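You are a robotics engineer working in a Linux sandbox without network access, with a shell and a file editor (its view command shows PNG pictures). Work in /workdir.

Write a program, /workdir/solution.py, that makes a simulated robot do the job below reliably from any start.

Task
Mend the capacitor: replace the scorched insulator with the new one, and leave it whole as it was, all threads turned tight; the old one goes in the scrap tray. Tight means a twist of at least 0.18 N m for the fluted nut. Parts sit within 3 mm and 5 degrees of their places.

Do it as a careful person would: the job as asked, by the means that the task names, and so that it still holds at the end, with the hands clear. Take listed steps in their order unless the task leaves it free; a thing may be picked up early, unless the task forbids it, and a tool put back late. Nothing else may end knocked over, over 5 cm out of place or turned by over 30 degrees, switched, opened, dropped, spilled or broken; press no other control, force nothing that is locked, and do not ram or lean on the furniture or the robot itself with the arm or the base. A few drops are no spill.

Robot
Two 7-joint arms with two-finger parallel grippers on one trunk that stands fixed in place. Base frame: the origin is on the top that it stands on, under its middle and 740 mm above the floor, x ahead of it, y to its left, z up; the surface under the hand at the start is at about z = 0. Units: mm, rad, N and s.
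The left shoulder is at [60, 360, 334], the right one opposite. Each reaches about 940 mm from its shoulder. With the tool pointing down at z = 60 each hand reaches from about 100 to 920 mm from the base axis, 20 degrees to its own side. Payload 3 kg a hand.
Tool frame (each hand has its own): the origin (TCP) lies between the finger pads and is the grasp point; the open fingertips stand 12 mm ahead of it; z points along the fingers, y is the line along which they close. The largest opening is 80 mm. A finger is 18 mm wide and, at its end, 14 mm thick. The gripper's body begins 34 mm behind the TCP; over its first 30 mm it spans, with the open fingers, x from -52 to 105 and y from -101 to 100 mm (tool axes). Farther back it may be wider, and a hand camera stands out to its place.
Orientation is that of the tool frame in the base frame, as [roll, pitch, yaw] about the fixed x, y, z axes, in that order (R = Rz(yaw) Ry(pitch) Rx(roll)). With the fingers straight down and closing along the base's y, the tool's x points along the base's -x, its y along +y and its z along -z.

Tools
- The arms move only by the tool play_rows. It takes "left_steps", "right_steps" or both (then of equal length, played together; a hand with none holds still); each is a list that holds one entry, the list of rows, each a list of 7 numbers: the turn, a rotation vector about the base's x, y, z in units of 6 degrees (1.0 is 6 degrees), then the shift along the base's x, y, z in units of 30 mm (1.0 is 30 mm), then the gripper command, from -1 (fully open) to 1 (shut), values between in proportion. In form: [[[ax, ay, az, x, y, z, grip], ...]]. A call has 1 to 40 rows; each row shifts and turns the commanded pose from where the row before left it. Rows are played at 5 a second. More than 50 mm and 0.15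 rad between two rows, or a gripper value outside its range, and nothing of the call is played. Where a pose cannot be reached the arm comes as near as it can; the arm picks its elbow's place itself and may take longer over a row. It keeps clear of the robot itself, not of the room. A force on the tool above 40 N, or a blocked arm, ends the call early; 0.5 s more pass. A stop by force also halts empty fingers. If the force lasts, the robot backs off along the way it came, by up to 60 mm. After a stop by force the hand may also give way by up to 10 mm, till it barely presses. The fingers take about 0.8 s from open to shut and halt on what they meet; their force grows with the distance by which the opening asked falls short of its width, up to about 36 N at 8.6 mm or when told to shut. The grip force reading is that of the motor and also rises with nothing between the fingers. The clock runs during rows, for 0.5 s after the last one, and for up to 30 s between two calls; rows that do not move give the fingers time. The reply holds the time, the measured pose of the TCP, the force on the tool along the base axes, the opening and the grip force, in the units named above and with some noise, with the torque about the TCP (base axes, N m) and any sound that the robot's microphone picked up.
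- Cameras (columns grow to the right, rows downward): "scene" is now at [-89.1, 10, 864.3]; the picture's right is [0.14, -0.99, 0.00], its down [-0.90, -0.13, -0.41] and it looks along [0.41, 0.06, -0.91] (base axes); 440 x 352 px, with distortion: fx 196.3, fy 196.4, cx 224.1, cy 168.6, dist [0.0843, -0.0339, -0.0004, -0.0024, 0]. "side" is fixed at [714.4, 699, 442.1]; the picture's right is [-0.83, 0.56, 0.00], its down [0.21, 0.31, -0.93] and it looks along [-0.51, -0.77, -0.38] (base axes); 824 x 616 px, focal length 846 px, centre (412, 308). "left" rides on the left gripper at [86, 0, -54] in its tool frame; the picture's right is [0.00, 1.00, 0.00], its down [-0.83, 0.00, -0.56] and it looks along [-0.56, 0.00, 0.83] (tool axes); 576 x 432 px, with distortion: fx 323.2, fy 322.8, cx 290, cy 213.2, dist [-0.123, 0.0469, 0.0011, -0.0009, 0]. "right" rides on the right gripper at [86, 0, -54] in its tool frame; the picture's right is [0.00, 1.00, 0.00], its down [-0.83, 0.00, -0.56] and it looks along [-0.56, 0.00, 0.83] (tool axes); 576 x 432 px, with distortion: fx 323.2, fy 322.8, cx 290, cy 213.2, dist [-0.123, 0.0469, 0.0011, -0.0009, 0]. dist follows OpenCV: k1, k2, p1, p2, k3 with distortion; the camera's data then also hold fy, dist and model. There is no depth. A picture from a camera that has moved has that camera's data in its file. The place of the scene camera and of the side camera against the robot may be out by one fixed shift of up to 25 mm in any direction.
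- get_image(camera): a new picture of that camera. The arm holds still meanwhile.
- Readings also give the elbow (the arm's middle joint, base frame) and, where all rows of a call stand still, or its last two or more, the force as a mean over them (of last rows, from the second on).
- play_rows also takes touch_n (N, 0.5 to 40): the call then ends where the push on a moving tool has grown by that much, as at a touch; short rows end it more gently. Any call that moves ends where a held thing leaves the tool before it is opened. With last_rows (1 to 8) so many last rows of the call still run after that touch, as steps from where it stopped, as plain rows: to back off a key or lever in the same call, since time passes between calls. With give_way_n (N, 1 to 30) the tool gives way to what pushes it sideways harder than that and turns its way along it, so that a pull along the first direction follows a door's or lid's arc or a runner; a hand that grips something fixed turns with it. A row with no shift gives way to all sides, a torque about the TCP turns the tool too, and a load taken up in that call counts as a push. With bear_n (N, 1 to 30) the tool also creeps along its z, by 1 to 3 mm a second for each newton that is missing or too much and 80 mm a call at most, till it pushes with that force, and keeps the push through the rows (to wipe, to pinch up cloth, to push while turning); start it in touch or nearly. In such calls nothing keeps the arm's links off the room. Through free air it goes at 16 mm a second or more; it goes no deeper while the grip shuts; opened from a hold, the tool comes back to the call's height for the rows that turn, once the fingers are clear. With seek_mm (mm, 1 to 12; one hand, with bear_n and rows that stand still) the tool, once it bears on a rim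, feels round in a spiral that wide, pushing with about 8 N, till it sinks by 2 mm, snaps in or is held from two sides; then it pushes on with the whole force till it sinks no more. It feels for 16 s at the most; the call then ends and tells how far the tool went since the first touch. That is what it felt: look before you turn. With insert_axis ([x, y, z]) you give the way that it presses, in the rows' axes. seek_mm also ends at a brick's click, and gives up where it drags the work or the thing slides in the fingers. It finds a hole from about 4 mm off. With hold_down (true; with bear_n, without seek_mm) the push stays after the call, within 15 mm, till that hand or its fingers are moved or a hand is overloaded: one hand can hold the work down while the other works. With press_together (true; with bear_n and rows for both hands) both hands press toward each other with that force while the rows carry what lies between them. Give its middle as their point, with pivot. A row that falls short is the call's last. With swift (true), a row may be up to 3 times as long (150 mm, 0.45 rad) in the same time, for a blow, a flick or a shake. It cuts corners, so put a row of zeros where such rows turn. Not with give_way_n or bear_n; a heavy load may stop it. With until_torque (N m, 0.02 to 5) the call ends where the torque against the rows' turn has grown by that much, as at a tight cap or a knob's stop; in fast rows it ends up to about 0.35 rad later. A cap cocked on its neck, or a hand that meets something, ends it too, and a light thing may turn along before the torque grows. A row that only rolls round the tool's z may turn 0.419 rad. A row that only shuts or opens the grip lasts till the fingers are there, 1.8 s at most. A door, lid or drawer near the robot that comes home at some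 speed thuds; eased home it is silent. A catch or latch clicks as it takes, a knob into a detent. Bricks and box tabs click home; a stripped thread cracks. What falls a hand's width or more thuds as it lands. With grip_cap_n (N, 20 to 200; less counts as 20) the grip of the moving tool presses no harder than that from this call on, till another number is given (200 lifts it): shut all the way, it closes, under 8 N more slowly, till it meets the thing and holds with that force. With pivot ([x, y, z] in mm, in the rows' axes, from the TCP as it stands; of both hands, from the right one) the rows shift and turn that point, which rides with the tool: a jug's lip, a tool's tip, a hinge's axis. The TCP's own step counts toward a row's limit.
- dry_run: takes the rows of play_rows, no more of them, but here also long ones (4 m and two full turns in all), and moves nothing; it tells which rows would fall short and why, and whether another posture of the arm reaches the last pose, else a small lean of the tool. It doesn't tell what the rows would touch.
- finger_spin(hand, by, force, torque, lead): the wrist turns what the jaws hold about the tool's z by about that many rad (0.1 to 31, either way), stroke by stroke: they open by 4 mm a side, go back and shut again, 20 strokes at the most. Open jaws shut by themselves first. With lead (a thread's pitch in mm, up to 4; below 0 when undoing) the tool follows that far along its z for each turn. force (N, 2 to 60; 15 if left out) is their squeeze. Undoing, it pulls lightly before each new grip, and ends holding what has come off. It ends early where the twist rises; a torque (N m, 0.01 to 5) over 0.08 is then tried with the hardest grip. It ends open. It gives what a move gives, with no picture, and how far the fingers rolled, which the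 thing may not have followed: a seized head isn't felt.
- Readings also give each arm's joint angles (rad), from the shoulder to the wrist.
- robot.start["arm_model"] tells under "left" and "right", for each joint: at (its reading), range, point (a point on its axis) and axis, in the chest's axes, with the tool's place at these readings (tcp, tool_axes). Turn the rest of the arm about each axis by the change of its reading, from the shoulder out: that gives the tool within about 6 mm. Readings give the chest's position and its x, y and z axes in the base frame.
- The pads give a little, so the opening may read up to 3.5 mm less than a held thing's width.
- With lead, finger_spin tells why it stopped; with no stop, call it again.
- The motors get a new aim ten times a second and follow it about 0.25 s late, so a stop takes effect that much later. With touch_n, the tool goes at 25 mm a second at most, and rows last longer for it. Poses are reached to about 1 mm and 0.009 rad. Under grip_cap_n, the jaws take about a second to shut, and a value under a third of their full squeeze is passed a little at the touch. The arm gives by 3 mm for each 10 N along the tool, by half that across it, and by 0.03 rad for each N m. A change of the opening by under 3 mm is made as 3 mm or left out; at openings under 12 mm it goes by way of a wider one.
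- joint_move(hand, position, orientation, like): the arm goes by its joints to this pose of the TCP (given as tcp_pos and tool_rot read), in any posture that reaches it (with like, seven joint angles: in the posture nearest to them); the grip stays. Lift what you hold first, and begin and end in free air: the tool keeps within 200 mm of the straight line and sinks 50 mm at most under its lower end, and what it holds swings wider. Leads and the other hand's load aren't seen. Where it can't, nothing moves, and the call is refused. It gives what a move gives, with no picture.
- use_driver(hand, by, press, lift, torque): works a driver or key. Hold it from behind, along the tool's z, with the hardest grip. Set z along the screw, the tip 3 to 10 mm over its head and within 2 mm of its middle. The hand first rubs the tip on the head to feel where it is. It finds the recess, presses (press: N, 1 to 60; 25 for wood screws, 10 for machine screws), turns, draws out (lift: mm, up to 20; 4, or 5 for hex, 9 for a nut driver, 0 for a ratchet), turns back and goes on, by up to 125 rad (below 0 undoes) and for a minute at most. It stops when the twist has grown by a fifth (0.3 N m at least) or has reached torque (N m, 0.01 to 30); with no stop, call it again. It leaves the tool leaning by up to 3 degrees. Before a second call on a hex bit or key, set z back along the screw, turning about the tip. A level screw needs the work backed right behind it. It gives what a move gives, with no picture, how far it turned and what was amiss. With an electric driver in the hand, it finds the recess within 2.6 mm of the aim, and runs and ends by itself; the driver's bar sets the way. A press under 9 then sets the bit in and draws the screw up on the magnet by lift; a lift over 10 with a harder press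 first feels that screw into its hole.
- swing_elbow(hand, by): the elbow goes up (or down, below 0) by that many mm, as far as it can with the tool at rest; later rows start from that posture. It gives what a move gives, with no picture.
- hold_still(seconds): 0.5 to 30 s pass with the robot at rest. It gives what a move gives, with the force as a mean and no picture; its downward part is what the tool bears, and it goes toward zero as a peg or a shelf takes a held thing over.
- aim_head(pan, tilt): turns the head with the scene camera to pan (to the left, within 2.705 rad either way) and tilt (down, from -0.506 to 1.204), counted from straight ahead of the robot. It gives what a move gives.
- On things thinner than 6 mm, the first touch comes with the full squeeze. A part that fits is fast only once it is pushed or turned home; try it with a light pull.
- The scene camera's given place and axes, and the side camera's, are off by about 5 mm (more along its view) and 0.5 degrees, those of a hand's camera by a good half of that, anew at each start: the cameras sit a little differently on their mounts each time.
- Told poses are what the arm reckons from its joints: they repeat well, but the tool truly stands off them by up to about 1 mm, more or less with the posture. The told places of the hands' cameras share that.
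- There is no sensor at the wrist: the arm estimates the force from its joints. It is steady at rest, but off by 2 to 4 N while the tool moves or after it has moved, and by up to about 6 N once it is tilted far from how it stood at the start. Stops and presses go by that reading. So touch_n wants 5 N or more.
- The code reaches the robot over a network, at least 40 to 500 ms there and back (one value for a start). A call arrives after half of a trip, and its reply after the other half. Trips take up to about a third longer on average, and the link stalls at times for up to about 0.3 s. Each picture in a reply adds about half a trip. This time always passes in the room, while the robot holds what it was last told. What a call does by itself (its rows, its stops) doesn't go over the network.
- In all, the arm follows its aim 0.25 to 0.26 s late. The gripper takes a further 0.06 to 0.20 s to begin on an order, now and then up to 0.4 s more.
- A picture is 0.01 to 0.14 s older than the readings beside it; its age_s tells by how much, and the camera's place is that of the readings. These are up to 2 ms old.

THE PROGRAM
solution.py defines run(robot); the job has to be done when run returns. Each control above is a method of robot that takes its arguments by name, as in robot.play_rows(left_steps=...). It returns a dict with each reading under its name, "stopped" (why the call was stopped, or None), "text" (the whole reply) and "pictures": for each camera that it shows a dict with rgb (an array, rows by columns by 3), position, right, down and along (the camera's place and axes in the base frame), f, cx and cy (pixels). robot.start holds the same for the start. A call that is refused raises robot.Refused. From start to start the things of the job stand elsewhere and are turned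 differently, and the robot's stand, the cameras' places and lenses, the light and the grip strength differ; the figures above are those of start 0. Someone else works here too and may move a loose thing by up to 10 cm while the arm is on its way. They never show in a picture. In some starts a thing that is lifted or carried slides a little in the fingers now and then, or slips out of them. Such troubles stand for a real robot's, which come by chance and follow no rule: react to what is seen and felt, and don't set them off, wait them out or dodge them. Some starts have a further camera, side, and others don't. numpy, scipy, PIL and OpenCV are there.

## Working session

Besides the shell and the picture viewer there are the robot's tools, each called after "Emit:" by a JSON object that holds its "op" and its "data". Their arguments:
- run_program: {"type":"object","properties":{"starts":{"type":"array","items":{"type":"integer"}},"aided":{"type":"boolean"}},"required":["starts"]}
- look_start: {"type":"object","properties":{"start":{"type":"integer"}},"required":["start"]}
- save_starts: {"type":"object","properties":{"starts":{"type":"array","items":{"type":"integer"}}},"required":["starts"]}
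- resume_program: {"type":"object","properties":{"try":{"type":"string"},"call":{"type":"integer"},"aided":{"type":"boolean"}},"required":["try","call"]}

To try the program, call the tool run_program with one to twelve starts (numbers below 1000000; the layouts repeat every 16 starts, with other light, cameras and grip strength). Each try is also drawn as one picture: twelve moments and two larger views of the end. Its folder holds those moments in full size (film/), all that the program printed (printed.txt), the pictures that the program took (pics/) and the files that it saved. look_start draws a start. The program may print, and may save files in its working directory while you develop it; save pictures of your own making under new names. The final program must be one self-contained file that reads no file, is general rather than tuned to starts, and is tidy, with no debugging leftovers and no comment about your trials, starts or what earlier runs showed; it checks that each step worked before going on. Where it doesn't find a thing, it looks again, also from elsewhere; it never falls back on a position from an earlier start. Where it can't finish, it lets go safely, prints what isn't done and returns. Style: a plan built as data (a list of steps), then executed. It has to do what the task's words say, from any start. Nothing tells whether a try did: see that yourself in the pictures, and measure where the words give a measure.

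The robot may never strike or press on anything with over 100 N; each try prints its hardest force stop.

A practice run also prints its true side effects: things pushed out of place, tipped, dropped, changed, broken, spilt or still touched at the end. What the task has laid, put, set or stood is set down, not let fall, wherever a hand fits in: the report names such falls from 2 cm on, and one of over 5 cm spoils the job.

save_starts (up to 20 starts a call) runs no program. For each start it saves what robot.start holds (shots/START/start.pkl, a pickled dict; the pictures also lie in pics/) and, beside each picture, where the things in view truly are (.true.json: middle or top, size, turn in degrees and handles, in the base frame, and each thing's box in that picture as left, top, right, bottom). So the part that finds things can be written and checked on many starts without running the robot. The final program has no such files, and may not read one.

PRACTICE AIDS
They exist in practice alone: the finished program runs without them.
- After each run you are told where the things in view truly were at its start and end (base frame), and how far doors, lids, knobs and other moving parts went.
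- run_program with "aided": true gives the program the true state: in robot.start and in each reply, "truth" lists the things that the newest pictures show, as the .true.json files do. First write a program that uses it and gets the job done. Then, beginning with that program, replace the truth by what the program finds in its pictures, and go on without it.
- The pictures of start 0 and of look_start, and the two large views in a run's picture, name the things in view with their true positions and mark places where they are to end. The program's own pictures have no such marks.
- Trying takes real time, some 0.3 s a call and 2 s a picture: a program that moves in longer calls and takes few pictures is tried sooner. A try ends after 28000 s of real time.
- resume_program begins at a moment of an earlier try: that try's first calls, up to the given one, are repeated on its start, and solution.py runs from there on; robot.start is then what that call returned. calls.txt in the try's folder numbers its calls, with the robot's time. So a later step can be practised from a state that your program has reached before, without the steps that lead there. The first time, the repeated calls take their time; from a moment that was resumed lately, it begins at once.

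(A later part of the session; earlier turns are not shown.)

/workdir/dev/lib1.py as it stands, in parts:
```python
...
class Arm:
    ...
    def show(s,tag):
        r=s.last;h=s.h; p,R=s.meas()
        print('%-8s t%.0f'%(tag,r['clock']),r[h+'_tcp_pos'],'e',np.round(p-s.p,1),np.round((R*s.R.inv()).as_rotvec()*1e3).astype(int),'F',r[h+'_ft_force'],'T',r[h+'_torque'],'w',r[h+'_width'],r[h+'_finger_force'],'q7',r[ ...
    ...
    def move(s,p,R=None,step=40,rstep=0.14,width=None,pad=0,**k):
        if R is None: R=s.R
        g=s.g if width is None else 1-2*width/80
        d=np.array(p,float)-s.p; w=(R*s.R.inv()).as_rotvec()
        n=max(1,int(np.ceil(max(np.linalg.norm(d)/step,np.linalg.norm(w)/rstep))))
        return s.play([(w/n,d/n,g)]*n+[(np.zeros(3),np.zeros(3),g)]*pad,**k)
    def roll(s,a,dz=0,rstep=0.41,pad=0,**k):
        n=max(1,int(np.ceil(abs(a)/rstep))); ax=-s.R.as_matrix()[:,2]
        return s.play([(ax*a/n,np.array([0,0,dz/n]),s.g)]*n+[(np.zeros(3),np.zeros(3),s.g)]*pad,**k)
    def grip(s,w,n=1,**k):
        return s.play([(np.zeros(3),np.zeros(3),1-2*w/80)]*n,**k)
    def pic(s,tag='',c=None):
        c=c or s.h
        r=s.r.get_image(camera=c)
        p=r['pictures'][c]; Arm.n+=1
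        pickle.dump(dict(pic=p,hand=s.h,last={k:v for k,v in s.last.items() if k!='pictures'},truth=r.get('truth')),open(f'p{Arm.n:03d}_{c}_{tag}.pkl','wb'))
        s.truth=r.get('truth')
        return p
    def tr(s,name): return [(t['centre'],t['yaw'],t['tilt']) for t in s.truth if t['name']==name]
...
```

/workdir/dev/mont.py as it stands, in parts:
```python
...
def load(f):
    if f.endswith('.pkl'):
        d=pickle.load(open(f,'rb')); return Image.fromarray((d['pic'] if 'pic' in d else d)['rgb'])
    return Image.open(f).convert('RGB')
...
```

View /tmp/a.png

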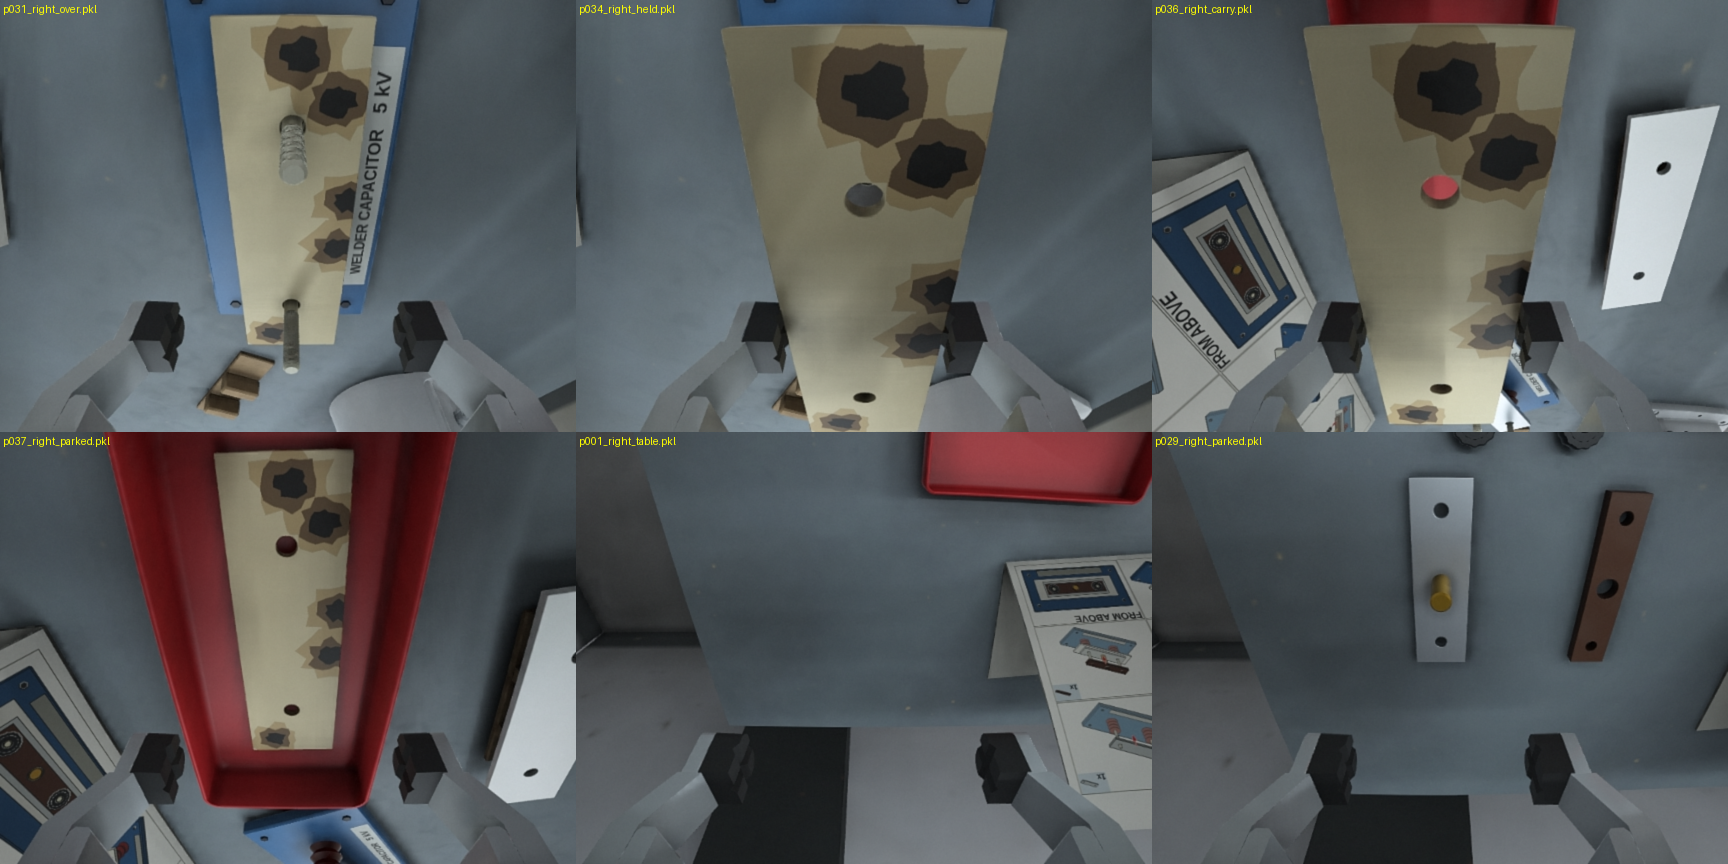

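```bash
cd /workdir; cat > dev/kin.py <<'E'
import numpy as np, pickle
from scipy.spatial.transform import Rotation as Rot
def rotm(v): 
    import cv2
    return cv2.Rodrigues(np.asarray(v,float))[0]
def rotv(R): return Rot.from_matrix(R).as_rotvec()
def down(yaw,tilt=0.0):
    return rotm([0,0,yaw])@np.diag([-1.,1,-1])@rotm([0,tilt,0])
class Kin:
    def __init__(s,m,chest):
        s.q0=np.array(m['at']); s.lim=np.array(m['range']); s.pt=np.array(m['point'])+chest
        s.ax=np.array(m['axis']); s.ax/=np.linalg.norm(s.ax,axis=1)[:,None]
        s.tcp=np.array(m['tcp'])+chest; s.R0=np.array(m['tool_axes']).T
    def fk(s,q):
        R=np.eye(3); t=np.zeros(3); P=[];A=[]
        for i in range(7):
            P.append(R@s.pt[i]+t); A.append(R@s.ax[i])
            E=rotm(s.ax[i]*(q[i]-s.q0[i])); t=t+R@(s.pt[i]-E@s.pt[i]); R=R@E
        p=R@s.tcp+t; P=np.array(P);A=np.array(A)
        return p,R@s.R0,np.vstack([np.cross(A,p-P).T/1000,A.T]),P
    def track(s,q,p1,R1,n=30,W=None):
        q=np.array(q,float); p0,R0,_,_=s.fk(q); w=rotv(R1@R0.T)
        for k in range(1,n+1):
            for it in range(2):
                p,R,J,_=s.fk(q)
                e=np.r_[(p0+(p1-p0)*k/n-p)/1000,rotv(rotm(w*k/n)@R0@R.T)]
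                q=q+np.linalg.pinv(J)@e
        return q
    def ik(s,p1,R1,q,free):
        q=np.array(q,float)
        for it in range(60):
            p,R,J,_=s.fk(q); e=np.r_[(p1-p)/1000,rotv(R1@R.T)]
            if np.abs(e).max()<1e-4: return q
            J=J[:,free]; d=J.T@np.linalg.solve(J@J.T+1e-5*np.eye(6),e); q[free]+=d*min(1,0.4/np.abs(d).max())
        return None
E
cat > /tmp/t.py <<'E'
import sys; sys.path.insert(0,'/workdir/dev')
from kin import *
import glob
np.set_printoptions(precision=2,suppress=True,linewidth=200)
st=pickle.load(open('/workdir/shots/0/start.pkl','rb'))
K=Kin(st['arm_model']['right'],np.array(st['chest position']))
L=[pickle.load(open(f,'rb'))['last'] for f in sorted(glob.glob('/workdir/runs/005_start0/p*right*.pkl'))]
for a,b in zip(L[:-1],L[1:]):
    p=np.array(b['right_tcp_pos']);R=Rot.from_euler('xyz',b['right_tool_rot']).as_matrix()
    q=K.track(a['right_joint angles'],p,R); pp,RR,J,_=K.fk(b['right_joint angles'])
    Js=J.copy(); Js[3:]*=0.3
    print(p,'fkerr',pp-p,'dq',np.array(b['right_joint angles'])-a['right_joint angles'],'pred err',(q-b['right_joint angles'])[[0,2]],'smin %.3f'%np.linalg.svd(Js)[1][-1])
print()
for z in (13,33,60,110,160):
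  for r in (220,260,300,350,400,450,550,700,820):
    out=[]
    for q3 in (0,0.3,0.6,0.9,1.2):
        q=K.ik(np.array([60+r,-360,z]),down(0),[-q3,0.5,q3,2.4,-q3/2,0.5,0],[0,1,3,4,5,6])
        if q is None or (q<K.lim[:,0]).any() or (q>K.lim[:,1]).any(): out.append('      --       '); continue
        J=K.fk(q)[2]; J[3:]*=0.3
        out.append('%.3f %5.2f %4.2f'%(np.linalg.svd(J)[1][-1],q[1],q[3]))
    print(z,r,' | '.join(out))
E
python3 /tmp/t.py
```

```text
[326.3 112.9 161. ] fkerr [-0.42 -0.2  -0.7 ] dq [ 0.43  0.73  0.47 -0.31 -0.16 -0.39  1.31] pred err [-0.06  0.06] smin 0.124
[325.5 113.2  82.9] fkerr [ 0.16 -0.02  0.25] dq [ 0.06  0.18 -0.08 -0.01 -0.13 -0.16  0.09] pred err [-0.  0.] smin 0.117
[325.4 113.3  95.1] fkerr [-0.04 -0.08  0.07] dq [-0.7   0.33  0.71 -0.06 -0.69  0.3  -3.96] pred err [ 1.06 -1.05] smin 0.136
[325.6 113.8 120.5] fkerr [-0.34 -0.14 -0.15] dq [-0.04 -0.04  0.06  0.01  0.05  0.03 -0.03] pred err [-0.  0.] smin 0.138
[ 418.7 -300.4   80. ] fkerr [ 0.09 -0.06  0.05] dq [-0.39 -0.63 -0.57  0.65  0.71 -0.61  1.75] pred err [-0.25  0.22] smin 0.042
[277.8 201.1 159.4] fkerr [-0.11 -0.19 -0.1 ] dq [ 0.87  0.45  0.27 -0.83 -0.32  0.6   2.52] pred err [ 0.15 -0.17] smin 0.128
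[278.1 201.3  82. ] fkerr [-0.1  -0.24 -0.25] dq [ 0.1   0.14 -0.14 -0.01 -0.11 -0.13  0.07] pred err [-0.01  0.01] smin 0.132
[278.1 201.2  94.4] fkerr [-0.2   0.11 -0.6 ] dq [-0.4   0.44  0.54 -0.06 -0.58  0.41 -4.13] pred err [ 0.71 -0.86] smin 0.141
[278.2 201.  119.1] fkerr [-0.26 -0.02  0.1 ] dq [-0.02 -0.03  0.04  0.01  0.04  0.03 -0.01] pred err [-0.  0.] smin 0.140
[ 420.2 -359.9   80. ] fkerr [-0.92 -0.57 -0.61] dq [-1.68 -0.5   0.05  0.8  -0.01 -0.52  2.04] pred err [ 0.05 -0.03] smin 0.086
[303.4 157.6 159.2] fkerr [-0.31 -0.03  0.3 ] dq [ 1.62  0.09 -0.17 -0.64  0.4   0.29 -0.23] pred err [-0.08  0.12] smin 0.131
[302.6 157.4 109.5] fkerr [ 0.22 -0.03 -0.12] dq [ 0.09  0.07 -0.12 -0.01 -0.09 -0.07  0.05] pred err [-0.    0.01] smin 0.136
[303.3 157.4  71.3] fkerr [ 0.09 -0.27  0.1 ] dq [ 0.05  0.07 -0.07 -0.02 -0.08 -0.04  0.04] pred err [ 0.01 -0.01] smin 0.133
[303.  157.2  71.5] fkerr [ 0.39 -0.07 -0.1 ] dq [0. 0. 0. 0. 0. 0. 0.] pred err [0. 0.] smin 0.133
[303.  158.3 121.1] fkerr [-0.02 -0.17 -0.54] dq [-0.07 -0.08  0.1   0.02  0.1   0.06 -0.05] pred err [-0.    0.01] smin 0.136
[ 520.4 -260.8  149.4] fkerr [-0.26 -0.71 -0.42] dq [-0.98 -0.54 -0.01  0.41  0.56 -0.28  0.81] pred err [ 0.03 -0.03] smin 0.066
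[ 519.7 -261.1   89.6] fkerr [-0.09 -0.64  0.1 ] dq [ 0.2   0.18 -0.25 -0.03 -0.29 -0.09  0.21] pred err [-0.  0.] smin 0.091
[ 519.5 -261.1  159.6] fkerr [ 0.09 -0.07  0.04] dq [-0.26 -0.22  0.32  0.03  0.35  0.11 -0.25] pred err [ 0.02 -0.02] smin 0.058
[302.2 158.1 159.7] fkerr [0.31 0.18 0.15] dq [ 1.01  0.49 -0.01 -0.41 -0.52  0.31 -0.82] pred err [-0.01  0.01] smin 0.130
[302.1 158.3 109.8] fkerr [-0.74 -0.33 -0.2 ] dq [ 0.07  0.09 -0.1  -0.   -0.11 -0.07  0.07] pred err [ 0.01 -0.01] smin 0.136
[302.1 158.6  66.2] fkerr [-0.11  0.4   0.49] dq [ 0.07  0.07 -0.1  -0.03 -0.07 -0.06  0.04] pred err [-0.    0.01] smin 0.132
[302.1 158.4  66.3] fkerr [0.93 0.11 0.39] dq [-0.  0.  0.  0.  0.  0.  0.] pred err [ 0. -0.] smin 0.132
[302.3 158.  115.3] fkerr [0.14 0.54 0.52] dq [-0.07 -0.09  0.1   0.03  0.1   0.06 -0.06] pred err [-0.    0.01] smin 0.135
[ 520.4 -381.1  149.3] fkerr [-0.4   0.06 -0.28] dq [-1.47 -0.48  0.22  0.43  0.46 -0.24  0.62] pred err [ 0.11 -0.1 ] smin 0.058
[ 519.3 -380.5   89.7] fkerr [ 0.27 -0.    0.03] dq [ 0.3   0.16 -0.35 -0.02 -0.27 -0.1   0.19] pred err [-0.02  0.02] smin 0.089
[ 519.6 -380.4  160.3] fkerr [-0.31  0.24 -0.15] dq [-0.35 -0.22  0.42  0.03  0.37  0.11 -0.26] pred err [ 0.02 -0.01] smin 0.044
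[302.5 157.7 160.2] fkerr [ 0.69 -0.72 -0.13] dq [ 0.12 -0.61  1.07 -0.4   0.74  0.15 -1.41] pred err [-0.    0.01] smin 0.126
[301.6 157.9 110.1] fkerr [-0.47  0.13 -0.49] dq [-0.05 -0.11  0.08 -0.01  0.11 -0.08 -0.07] pred err [-0.01  0.01] smin 0.136
[302.7 157.9  59.6] fkerr [-0.42  0.15  0.13] dq [-0.06 -0.11  0.08 -0.03  0.1  -0.07 -0.07] pred err [-0.01  0.01] smin 0.126
[302.2 158.2  59.4] fkerr [ 0.88 -0.06  0.31] dq [-0. -0.  0. -0.  0.  0.  0.] pred err [0. 0.] smin 0.126
[301.7 158.6 109.2] fkerr [0.39 0.1  0.35] dq [ 0.06  0.11 -0.08  0.03 -0.1   0.07  0.07] pred err [ 0.01 -0.01] smin 0.136
[ 356.6 -118.1  150. ] fkerr [ 0.5  -0.09  0.32] dq [-0.1   0.81 -0.45  0.65 -1.04 -0.14  0.77] pred err [ 0.02 -0.02] smin 0.067
[ 356.2 -118.4   88.8] fkerr [-0.28  0.3  -0.22] dq [ 0.19 -0.5   0.05 -0.02  1.13 -0.19 -0.8 ] pred err [-0.11  0.08] smin 0.044
[ 356.  -118.6  158.8] fkerr [0.02 0.67 0.06] dq [ 0.84 -0.1  -0.88  0.01 -0.07  0.25  0.05] pred err [-0.04  0.04] smin 0.078

13 220       --        |       --        | 0.052  0.39 2.91 | 0.070  0.54 2.94 |       --       
13 260       --        | 0.033  0.35 2.82 | 0.048  0.41 2.84 | 0.069  0.56 2.86 |       --       
13 300 0.057  0.30 2.95 | 0.033  0.37 2.78 | 0.047  0.43 2.77 | 0.071  0.59 2.77 |       --       
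13 350 0.060  0.34 2.81 | 0.040  0.39 2.71 | 0.054  0.47 2.67 | 0.079  0.65 2.66 | 0.151  1.34 2.67
13 400 0.071  0.39 2.67 | 0.056  0.43 2.61 | 0.066  0.52 2.56 | 0.091  0.72 2.53 | 0.150  1.27 2.52
13 450 0.086  0.45 2.51 | 0.076  0.49 2.48 | 0.082  0.58 2.43 | 0.105  0.79 2.39 | 0.152  1.28 2.38
13 550 0.120  0.60 2.17 | 0.113  0.63 2.15 | 0.114  0.74 2.11 | 0.127  0.95 2.07 | 0.150  1.34 2.05
13 700 0.110  0.92 1.52 | 0.109  0.95 1.51 | 0.109  1.05 1.48 | 0.111  1.22 1.45 | 0.116  1.46 1.43
13 820       --        |       --        |       --        |       --        |       --       
33 220       --        |       --        |       --        | 0.048  0.34 2.98 |       --       
33 260       --        |       --        | 0.034  0.28 2.91 | 0.048  0.38 2.91 | 0.092  0.84 2.92
33 300 0.039  0.20 2.98 | 0.027  0.25 2.86 | 0.037  0.31 2.84 | 0.054  0.43 2.82 | 0.105  0.90 2.82
33 350 0.050  0.25 2.83 | 0.039  0.29 2.78 | 0.047  0.36 2.73 | 0.067  0.51 2.70 | 0.122  0.98 2.69
33 400 0.066  0.32 2.69 | 0.058  0.35 2.65 | 0.063  0.43 2.61 | 0.083  0.60 2.57 | 0.135  1.06 2.54
33 450 0.083  0.39 2.53 | 0.078  0.41 2.51 | 0.081  0.50 2.47 | 0.101  0.69 2.42 | 0.144  1.13 2.40
33 550 0.119  0.55 2.19 | 0.115  0.58 2.17 | 0.116  0.68 2.14 | 0.127  0.88 2.10 | 0.148  1.25 2.07
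33 700 0.111  0.88 1.54 | 0.110  0.91 1.53 | 0.110  1.01 1.50 | 0.111  1.17 1.47 | 0.117  1.42 1.45
33 820       --        |       --        |       --        |       --        |       --       
60 220       --        |       --        |       --        |       --        |       --       
60 260       --        |       --        |       --        |       --        |       --       
60 300 0.022  0.06 3.01 | 0.019  0.07 3.00 | 0.017  0.09 2.98 | 0.022  0.16 2.94 | 0.047  0.38 2.88
60 350 0.044  0.14 2.86 | 0.039  0.15 2.85 | 0.037  0.19 2.83 | 0.045  0.29 2.79 | 0.083  0.60 2.73
60 400 0.063  0.22 2.71 | 0.060  0.23 2.70 | 0.058  0.29 2.67 | 0.070  0.42 2.63 | 0.113  0.79 2.58
60 450 0.082  0.30 2.55 | 0.079  0.32 2.54 | 0.080  0.39 2.51 | 0.095  0.54 2.47 | 0.133  0.93 2.43
60 550 0.119  0.48 2.21 | 0.118  0.51 2.20 | 0.120  0.59 2.17 | 0.129  0.78 2.13 | 0.145  1.13 2.10
60 700 0.111  0.82 1.56 | 0.111  0.85 1.55 | 0.110  0.95 1.53 | 0.112  1.11 1.50 | 0.117  1.35 1.47
60 820       --        |       --        |       --        |       --        |       --       
110 220       --        |       --        |       --        |       --        |       --       
110 260       --        |       --        |       --        |       --        |       --       
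110 300 0.074 -0.19 3.04 | 0.072 -0.20 3.03 | 0.069 -0.22 3.02 | 0.068 -0.26 3.01 | 0.069 -0.36 2.98
110 350 0.071 -0.07 2.88 | 0.067 -0.07 2.88 | 0.057 -0.08 2.88 | 0.046 -0.10 2.88 | 0.039 -0.15 2.87
110 400 0.078  0.05 2.73 | 0.073  0.05 2.73 | 0.061  0.06 2.73 | 0.045  0.08 2.73 | 0.035  0.15 2.71
110 450 0.091  0.15 2.57 | 0.087  0.16 2.57 | 0.079  0.19 2.56 | 0.073  0.26 2.55 | 0.100  0.51 2.50
110 550 0.123  0.36 2.22 | 0.123  0.38 2.22 | 0.125  0.45 2.21 | 0.136  0.59 2.18 | 0.141  0.90 2.13
110 700 0.111  0.73 1.58 | 0.111  0.76 1.57 | 0.110  0.84 1.55 | 0.111  1.00 1.53 | 0.116  1.24 1.50
110 820       --        |       --        |       --        |       --        |       --       
160 220       --        |       --        |       --        |       --        |       --       
160 260       --        |       --        |       --        |       --        |       --       
160 300 0.133 -0.42 3.03 | 0.126 -0.43 3.03 | 0.116 -0.48 3.01 | 0.108 -0.57 2.99 | 0.108 -0.82 2.95
160 350 0.114 -0.25 2.88 | 0.109 -0.26 2.88 | 0.100 -0.29 2.87 | 0.094 -0.37 2.85 | 0.100 -0.54 2.82
160 400 0.108 -0.11 2.72 | 0.102 -0.12 2.72 | 0.089 -0.13 2.72 | 0.073 -0.17 2.72 | 0.066 -0.26 2.71
160 450 0.110  0.02 2.56 | 0.105  0.02 2.56 | 0.090  0.02 2.56 | 0.067  0.03 2.56 | 0.039  0.05 2.56
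160 550 0.132  0.26 2.22 | 0.129  0.27 2.22 | 0.122  0.31 2.21 | 0.118  0.42 2.20 | 0.131  0.67 2.16
160 700 0.110  0.65 1.57 | 0.109  0.67 1.57 | 0.108  0.75 1.56 | 0.108  0.90 1.53 | 0.113  1.12 1.50
160 820       --        |       --        |       --        |       --        |       --       
```

```bash
cd /workdir; python3 - <<'E' > /tmp/am.py
import pickle
st=pickle.load(open('/workdir/shots/0/start.pkl','rb'))
print('AM=',st['arm_model'])
E
cat dev/lib1.py > solution.py; sed -n '/^def rotm/,/^def rotv/p;/^class Kin/,$p' dev/kin.py >> solution.py; cat /tmp/am.py >> solution.py; cat >> solution.py <<'E'
def run(robot):
    print(list(robot.start))
    a=Arm(robot,'right'); K=Kin(AM['right'],np.array([0,0,334.]))
    def jm(p,y):
        p=np.array(p,float); az=np.arctan2(p[1]+360,p[0]-60); R=down(y)
        q=K.ik(p,R.as_matrix(),[az,0.3,0,2.3,0,0.54,az-y],[0,1,3,4,5,6])
        t0=a.last['clock']
        a.last=robot.joint_move(hand='right',position=list(map(float,p)),orientation=list(map(float,R.as_euler('xyz'))),like=list(map(float,q)))
        a.p,a.R=p,R; a.show('jm'); print('   ',np.round(q,2),a.last['right_joint angles'],'dt',a.last['clock']-t0)
    C=np.array([301.4,157.7]); yaw=np.radians(-61.8); y=yaw+np.pi; u=np.array([np.cos(yaw),np.sin(yaw)]); v=np.array([-u[1],u[0]])
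    jm([*C,160],y); a.pic('bare'); a.move([*C,115]); a.pic('bare'); a.move([*C,160])
    for name,P,py,zg,w,zs,off in (('new insulator',(202,-71),np.radians(100),33,78,59,0),('terminal plate',(519.4,-380.3),0,13,60,66,1.2*u),('clamp bridge',(520.6,-260),0,16,48,75,1.2*v)):
        a.grip(w); jm([*P,160],py); a.pic('over'); a.move([*P,100],step=20); a.show('mid'); a.pic('over'); a.move([*P,zg],step=10); a.show('at')
        a.grip(0); a.move([*P,140],step=15); a.show('lift'); a.pic('held'); print(a.tr(name))
        jm([*(C+120*v),150],y); a.pic('side'); print(a.tr(name))
        a.move([*(C+off),112],step=20); a.show('above'); a.pic('above'); print(a.tr(name),a.tr('capacitor chassis'))
        a.move([*(C+off),zs-4],step=2,touch_n=7); a.show('down'); a.pic('down'); print(a.tr(name))
        a.grip(w); a.move([*C,115],step=15); a.pic('placed'); print(a.tr(name),a.tr('capacitor chassis')); a.move([*C,160])
    for P,sg in (((420,-300),1),((420,-360.7),-1)):
        N=C+sg*50*u
        a.grip(45); jm([*P,120],1.0); a.move([*P,15],step=10); a.grip(0); a.move([*P,140],step=15); a.show('lift'); a.pic('held')
        jm([*N,140],3.9); a.move([*N,112],step=10); a.pic('above'); print(a.tr('fluted nut'))
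        a.move([*N,80],step=1.5,touch_n=6); a.show('down'); a.pic('down'); print(a.tr('fluted nut'))
        a.move(a.p-[0,0,1.0])
        for i in range(12):
            a.roll(-4.0,-4*1.5/6.283,rstep=0.41 if i<7 else 0.15,until_torque=0.25,pad=2); a.show('roll')
            if a.last['stopped']: break
            a.grip(36); a.roll(4.0); a.grip(0)
        a.pic('tight'); print(a.tr('fluted nut'))
        for i in range(6):
            a.roll(-0.02,pad=3); a.show('more')
        a.grip(36,n=3); a.show('open')
        a.move([*N,150],step=15); a.pic('done'); print(a.tr('fluted nut'))
E
```

```text
(no output)
```

Emit:
{"op": "resume_program", "data": {"try": "005_start0", "call": 206, "aided": true}}

```text
start 0: the program crashed; ended at 400 s after 15 calls; force stops 1, the hardest at 40 N; side effects: hc slab is still touched; picture: runs/006_start0/film.png
truly, at the start (base frame, mm): capacitor chassis middle [302.0, 158.0, 46.0], turned -61.0 degrees; stand-off middle [278.0, 202.0, 28.0], turned -61.0 degrees; stand-off middle [326.0, 114.0, 28.0], turned -61.0 degrees; lower plate middle [302.0, 158.0, 45.0], turned -61.0 degrees; new insulator middle [202.0, -71.0, 25.0], turned -80.0 degrees; terminal plate middle [302.0, 158.0, 72.0], turned -61.0 degrees; clamp bridge middle [302.0, 158.0, 64.0], turned -61.0 degrees; fluted nut middle [278.0, 202.0, 76.0], turned -61.0 degrees; fluted nut middle [326.0, 114.0, 76.0], turned -61.0 degrees; scorched insulator middle [302.0, 158.0, 50.0], turned -61.0 degrees; scrap top [357.0, -118.0, 4.0], turned -91.0 degrees; leaflet middle [570.0, 94.0, 133.0], turned -85.0 degrees; plate rest middle [240.0, 400.0, 11.0], turned -90.0 degrees; scrap tray middle [357.0, -118.0, 18.0], turned -91.0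 degrees
truly, at the end (base frame, mm): capacitor chassis middle [301.0, 158.0, 46.0], turned -62.0 degrees; stand-off middle [278.0, 202.0, 28.0], turned -62.0 degrees; stand-off middle [325.0, 113.0, 28.0], turned -62.0 degrees; lower plate middle [301.0, 158.0, 45.0], turned -62.0 degrees; new insulator middle [202.0, -71.0, 132.0], turned -80.0 degrees; terminal plate middle [519.0, -380.0, 19.0], turned 180.0 degrees; clamp bridge middle [521.0, -260.0, 5.0], turned -180.0 degrees; fluted nut middle [420.0, -361.0, 7.0], turned -131.0 degrees; fluted nut middle [420.0, -300.0, 7.0], turned -140.0 degrees; scorched insulator middle [357.0, -117.0, 7.0], turned -89.0 degrees; scrap top [360.0, -118.0, 4.0], turned -90.0 degrees; insulator rest middle [202.0, -71.0, 11.0], turned -80.0 degrees; scrap tray middle [360.0, -118.0, 18.0], turned -90.0 degrees; leaflet middle [570.0, 94.0, 133.0], turned -85.0 degrees; plate rest middle [240.0, 400.0, 11.0], turned -90.0 degrees
pped', 'text', 'clock', 'left_tcp_pos', 'left_tool_rot', 'left_ft_force', 'left_torque', 'left_width', 'left_finger_force', 'left_joint angles', 'left_elbow', 'right_tcp_pos', 'right_tool_rot', 'right_ft_force', 'right_torque', 'right_width', 'right_finger_force', 'right_joint angles', 'right_elbow', "right joints allow a turn about the tool's z of", 'chest position', 'chest axes', 'head pan, tilt', 'stops so far', 'truth', 'pictures', 'arm_model']
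jm       t381 [301.2, 157.6, 160.4] e [-0.2 -0.1  0.4] [ 3  0 -3] F [1.1, -0.5, 2.3] T [0.21, 0.06, 0.17] w 75.2 0.0 q7 -0.913 ['stops so far: 1, the hardest at 40 N']
    [ 1.13  0.31  0.    2.14 -0.    0.69 -0.93] [1.096, 0.307, 0.038, 2.143, -0.017, 0.689, -0.913] dt 3.599999999999966
jm       t389 [202.1, -71.3, 159.9] e [ 0.1 -0.3 -0.1] [1 4 3] F [1.1, 0.9, -0.8] T [0.06, 0.06, 0.13] w 78.0 0.1 q7 -0.651 ['stops so far: 1, the hardest at 40 N']
    [ 1.11 -0.34  0.    2.96 -0.    0.52 -0.63] [1.096, -0.342, 0.021, 2.964, 0.019, 0.52, -0.651] dt 2.400000000000034
mid      t391 [201.7, -71.8, 99.7] e [-0.3 -0.8 -0.3] [-3  5  5] F [0.5, 0.2, 2.0] T [0.12, 0.03, 0.2] w 78.0 0.1 q7 -0.651 ['stops so far: 1, the hardest at 40 N']
at       t394 [202.2, -71.1, 33.0] e [ 0.2 -0.1 -0. ] [-3  3  5] F [0.4, -1.1, 0.9] T [0.33, 0.03, 0.33] w 78.0 0.1 q7 -0.625 ['stops so far: 1, the hardest at 40 N']
lift     t398 [201.9, -71.6, 140.0] e [-0.1 -0.6  0. ] [-3  3  0] F [0.5, -0.4, -0.9] T [0.3, 0.01, 0.22] w 53.6 35.4 q7 -0.661 ['stops so far: 1, the hardest at 40 N']
[([202.0, -71.0, 132.0], -80.0, 0)]
Traceback (most recent call last):
  File "solution.py", line 94, in run
    jm([*(C+120*v),150],y); a.pic('side'); print(a.tr(name))
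    ~~^^^^^^^^^^^^^^^^^^^^
  File "solution.py", line 87, in jm
    a.last=robot.joint_move(hand='right',position=list(map(float,p)),orientation=list(map(float,R.as_euler('xyz'))),like=list(map(float,q)))
           ~~~~~~~~~~~~~~~~^^^^^^^^^^^^^^^^^^^^^^^^^^^^^^^^^^^^^^^^^^^^^^^^^^^^^^^^^^^^^^^^^^^^^^^^^^^^^^^^^^^^^^^^^^^^^^^^^^^^^^^^^^^^^^^^^
Refused: it found no way there; nothing moved
```

```bash
cd /workdir; cat runs/006*/printed.txt | sed 's/ the commanded pose now.*//' | cut -c1-260
```

```text
['stopped', 'text', 'clock', 'left_tcp_pos', 'left_tool_rot', 'left_ft_force', 'left_torque', 'left_width', 'left_finger_force', 'left_joint angles', 'left_elbow', 'right_tcp_pos', 'right_tool_rot', 'right_ft_force', 'right_torque', 'right_width', 'right_finge
jm       t381 [301.2, 157.6, 160.4] e [-0.2 -0.1  0.4] [ 3  0 -3] F [1.1, -0.5, 2.3] T [0.21, 0.06, 0.17] w 75.2 0.0 q7 -0.913 ['stops so far: 1, the hardest at 40 N']
    [ 1.13  0.31  0.    2.14 -0.    0.69 -0.93] [1.096, 0.307, 0.038, 2.143, -0.017, 0.689, -0.913] dt 3.599999999999966
jm       t389 [202.1, -71.3, 159.9] e [ 0.1 -0.3 -0.1] [1 4 3] F [1.1, 0.9, -0.8] T [0.06, 0.06, 0.13] w 78.0 0.1 q7 -0.651 ['stops so far: 1, the hardest at 40 N']
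    [ 1.11 -0.34  0.    2.96 -0.    0.52 -0.63] [1.096, -0.342, 0.021, 2.964, 0.019, 0.52, -0.651] dt 2.400000000000034
mid      t391 [201.7, -71.8, 99.7] e [-0.3 -0.8 -0.3] [-3  5  5] F [0.5, 0.2, 2.0] T [0.12, 0.03, 0.2] w 78.0 0.1 q7 -0.651 ['stops so far: 1, the hardest at 40 N']
at       t394 [202.2, -71.1, 33.0] e [ 0.2 -0.1 -0. ] [-3  3  5] F [0.4, -1.1, 0.9] T [0.33, 0.03, 0.33] w 78.0 0.1 q7 -0.625 ['stops so far: 1, the hardest at 40 N']
lift     t398 [201.9, -71.6, 140.0] e [-0.1 -0.6  0. ] [-3  3  0] F [0.5, -0.4, -0.9] T [0.3, 0.01, 0.22] w 53.6 35.4 q7 -0.661 ['stops so far: 1, the hardest at 40 N']
[([202.0, -71.0, 132.0], -80.0, 0)]
Traceback (most recent call last):
  File "solution.py", line 94, in run
    jm([*(C+120*v),150],y); a.pic('side'); print(a.tr(name))
    ~~^^^^^^^^^^^^^^^^^^^^
  File "solution.py", line 87, in jm
    a.last=robot.joint_move(hand='right',position=list(map(float,p)),orientation=list(map(float,R.as_euler('xyz'))),like=list(map(float,q)))
           ~~~~~~~~~~~~~~~~^^^^^^^^^^^^^^^^^^^^^^^^^^^^^^^^^^^^^^^^^^^^^^^^^^^^^^^^^^^^^^^^^^^^^^^^^^^^^^^^^^^^^^^^^^^^^^^^^^^^^^^^^^^^^^^^^
Refused: it found no way there; nothing moved
```

```bash
cd /workdir; python3 - <<'E'
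s=open('solution.py').read()
s=s.replace("jm([*(C+120*v),150],y)","jm([*(C-110*v),150],y)")
s=s.replace("    C=np.array([301.4,157.7])","""    L=Arm(robot,'left'); L.move([250,700,420],down(1.0)); L.show('left')
    C=np.array([301.4,157.7])""")
open('solution.py','w').write(s)
E
```

```text
(no output)
```

Emit:
{"op": "resume_program", "data": {"try": "005_start0", "call": 206, "aided": true}}

```text
start 0: the program ran to its end; ended at 661 s after 149 calls; force stops 1, the hardest at 40 N; side effects: none; picture: runs/007_start0/film.png
truly, at the start (base frame, mm): capacitor chassis middle [302.0, 158.0, 46.0], turned -61.0 degrees; stand-off middle [278.0, 202.0, 28.0], turned -61.0 degrees; stand-off middle [326.0, 114.0, 28.0], turned -61.0 degrees; lower plate middle [302.0, 158.0, 45.0], turned -61.0 degrees; new insulator middle [202.0, -71.0, 25.0], turned -80.0 degrees; terminal plate middle [302.0, 158.0, 72.0], turned -61.0 degrees; clamp bridge middle [302.0, 158.0, 64.0], turned -61.0 degrees; fluted nut middle [278.0, 202.0, 76.0], turned -61.0 degrees; fluted nut middle [326.0, 114.0, 76.0], turned -61.0 degrees; scorched insulator middle [302.0, 158.0, 50.0], turned -61.0 degrees; scrap top [357.0, -118.0, 4.0], turned -91.0 degrees; leaflet middle [570.0, 94.0, 133.0], turned -85.0 degrees; plate rest middle [240.0, 400.0, 11.0], turned -90.0 degrees; scrap tray middle [357.0, -118.0, 18.0], turned -91.0 degrees
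truly, at the end (base frame, mm): capacitor chassis middle [302.0, 157.0, 46.0], turned -62.0 degrees; stand-off middle [278.0, 202.0, 28.0], turned -62.0 degrees; stand-off middle [325.0, 113.0, 28.0], turned -62.0 degrees; lower plate middle [302.0, 158.0, 45.0], turned -62.0 degrees; new insulator middle [302.0, 158.0, 51.0], turned -62.0 degrees; terminal plate middle [302.0, 157.0, 72.0], turned -62.0 degrees; clamp bridge middle [302.0, 157.0, 64.0], turned -62.0 degrees; fluted nut middle [278.0, 202.0, 83.0], turned 164.0 degrees; fluted nut middle [325.0, 113.0, 77.0], turned 90.0 degrees; scorched insulator middle [357.0, -117.0, 7.0], turned -89.0 degrees; scrap top [360.0, -118.0, 4.0], turned -90.0 degrees; plate rest middle [240.0, 400.0, 11.0], turned -90.0 degrees; leaflet middle [570.0, 94.0, 133.0], turned -85.0 degrees; insulator rest middle [202.0, -71.0, 11.0], turned -80.0 degrees; scrap tray middle [360.0, -118.0, 18.0], turned -90.0 degrees
.0, 0)]
down     t612 [277.5, 202.1, 106.5] e [0. 0. 0.] [0 0 0] F [0.0, 0.5, 2.7] T [0.14, 0.05, 0.08] w 24.4 35.2 q7 -2.653 ['stops so far: 1, the hardest at 40 N', "stopped in row 6 (right hand): the force on the tool changed by as much as was asked; the commanded pose now lies on the row's line, as far along as the tool got"]
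[([278.0, 202.0, 98.0], 34.0, 0), ([325.0, 113.0, 77.0], 90.0, 0)]
roll     t619 [277.7, 201.9, 104.4] e [ 0.2 -0.2 -0.1] [-6 -2  7] F [-0.8, 0.8, 0.0] T [0.06, -0.1, 0.12] w 24.4 35.5 q7 0.944 ['stops so far: 1, the hardest at 40 N']
roll     t628 [278.1, 201.8, 103.7] e [ 0.6 -0.3  0.1] [-4  0  5] F [0.6, -1.7, 1.1] T [0.42, 0.07, 0.15] w 0.0 26.2 q7 0.953 ['stops so far: 1, the hardest at 40 N']
roll     t639 [277.6, 202.1, 103.7] e [0.1 0.  1.1] [-7 -2  2] F [1.3, -1.6, 6.1] T [0.3, 0.24, 0.25] w 0.0 28.1 q7 0.963 ['stops so far: 1, the hardest at 40 N']
roll     t646 [277.4, 201.4, 103.7] e [0. 0. 0.] [0 0 0] F [0.2, 0.5, 1.9] T [0.02, 0.13, 0.16] w 0.0 28.5 q7 -1.745 ['stops so far: 2, the hardest at 40 N', 'stopped in row 4 (right hand): the force on the tool passed its limit at 40 N (the readings are from after the stop); the commanded pose is now the measured one']
[([278.0, 202.0, 83.0], 164.0, 0), ([325.0, 113.0, 77.0], 90.0, 0)]
more     t649 [277.9, 201.5, 103.8] e [0.5 0.1 0.1] [ 1 -1  4] F [0.6, 0.6, 0.5] T [-0.02, 0.27, 0.23] w 0.0 28.2 q7 -1.731 ['stops so far: 2, the hardest at 40 N']
more     t650 [277.9, 201.5, 103.8] e [0.5 0.1 0.1] [ 1 -1  7] F [0.3, 0.3, 0.4] T [0.15, 0.21, 0.08] w 0.0 27.9 q7 -1.716 ['stops so far: 2, the hardest at 40 N']
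more     t652 [277.9, 201.5, 103.8] e [0.5 0.1 0.1] [0 0 3] F [0.6, -0.4, 0.8] T [0.2, 0.22, 0.12] w 0.0 28.0 q7 -1.693 ['stops so far: 2, the hardest at 40 N']
more     t654 [277.9, 201.5, 103.8] e [0.5 0.1 0.1] [ 0 -1  7] F [1.2, -0.7, 0.6] T [0.3, 0.18, 0.23] w 0.0 27.7 q7 -1.677 ['stops so far: 2, the hardest at 40 N']
more     t655 [278.0, 201.5, 103.8] e [0.6 0.1 0.1] [ 0 -1  2] F [2.5, -0.3, 0.8] T [0.39, 0.21, 0.22] w 0.0 27.8 q7 -1.656 ['stops so far: 2, the hardest at 40 N']
more     t657 [278.0, 201.4, 103.8] e [0.6 0.  0.1] [ 0 -1  4] F [2.5, -0.5, 1.1] T [0.33, 0.1, 0.2] w 0.0 28.0 q7 -1.639 ['stops so far: 2, the hardest at 40 N']
open     t659 [278.0, 201.4, 103.7] e [0.6 0.  0. ] [ 0 -1  4] F [2.3, -0.4, 0.9] T [0.33, 0.1, 0.2] w 36.0 0.1 q7 -1.639 ['stops so far: 2, the hardest at 40 N']
[([278.0, 202.0, 83.0], 164.0, 0), ([325.0, 113.0, 77.0], 90.0, 0)]
```

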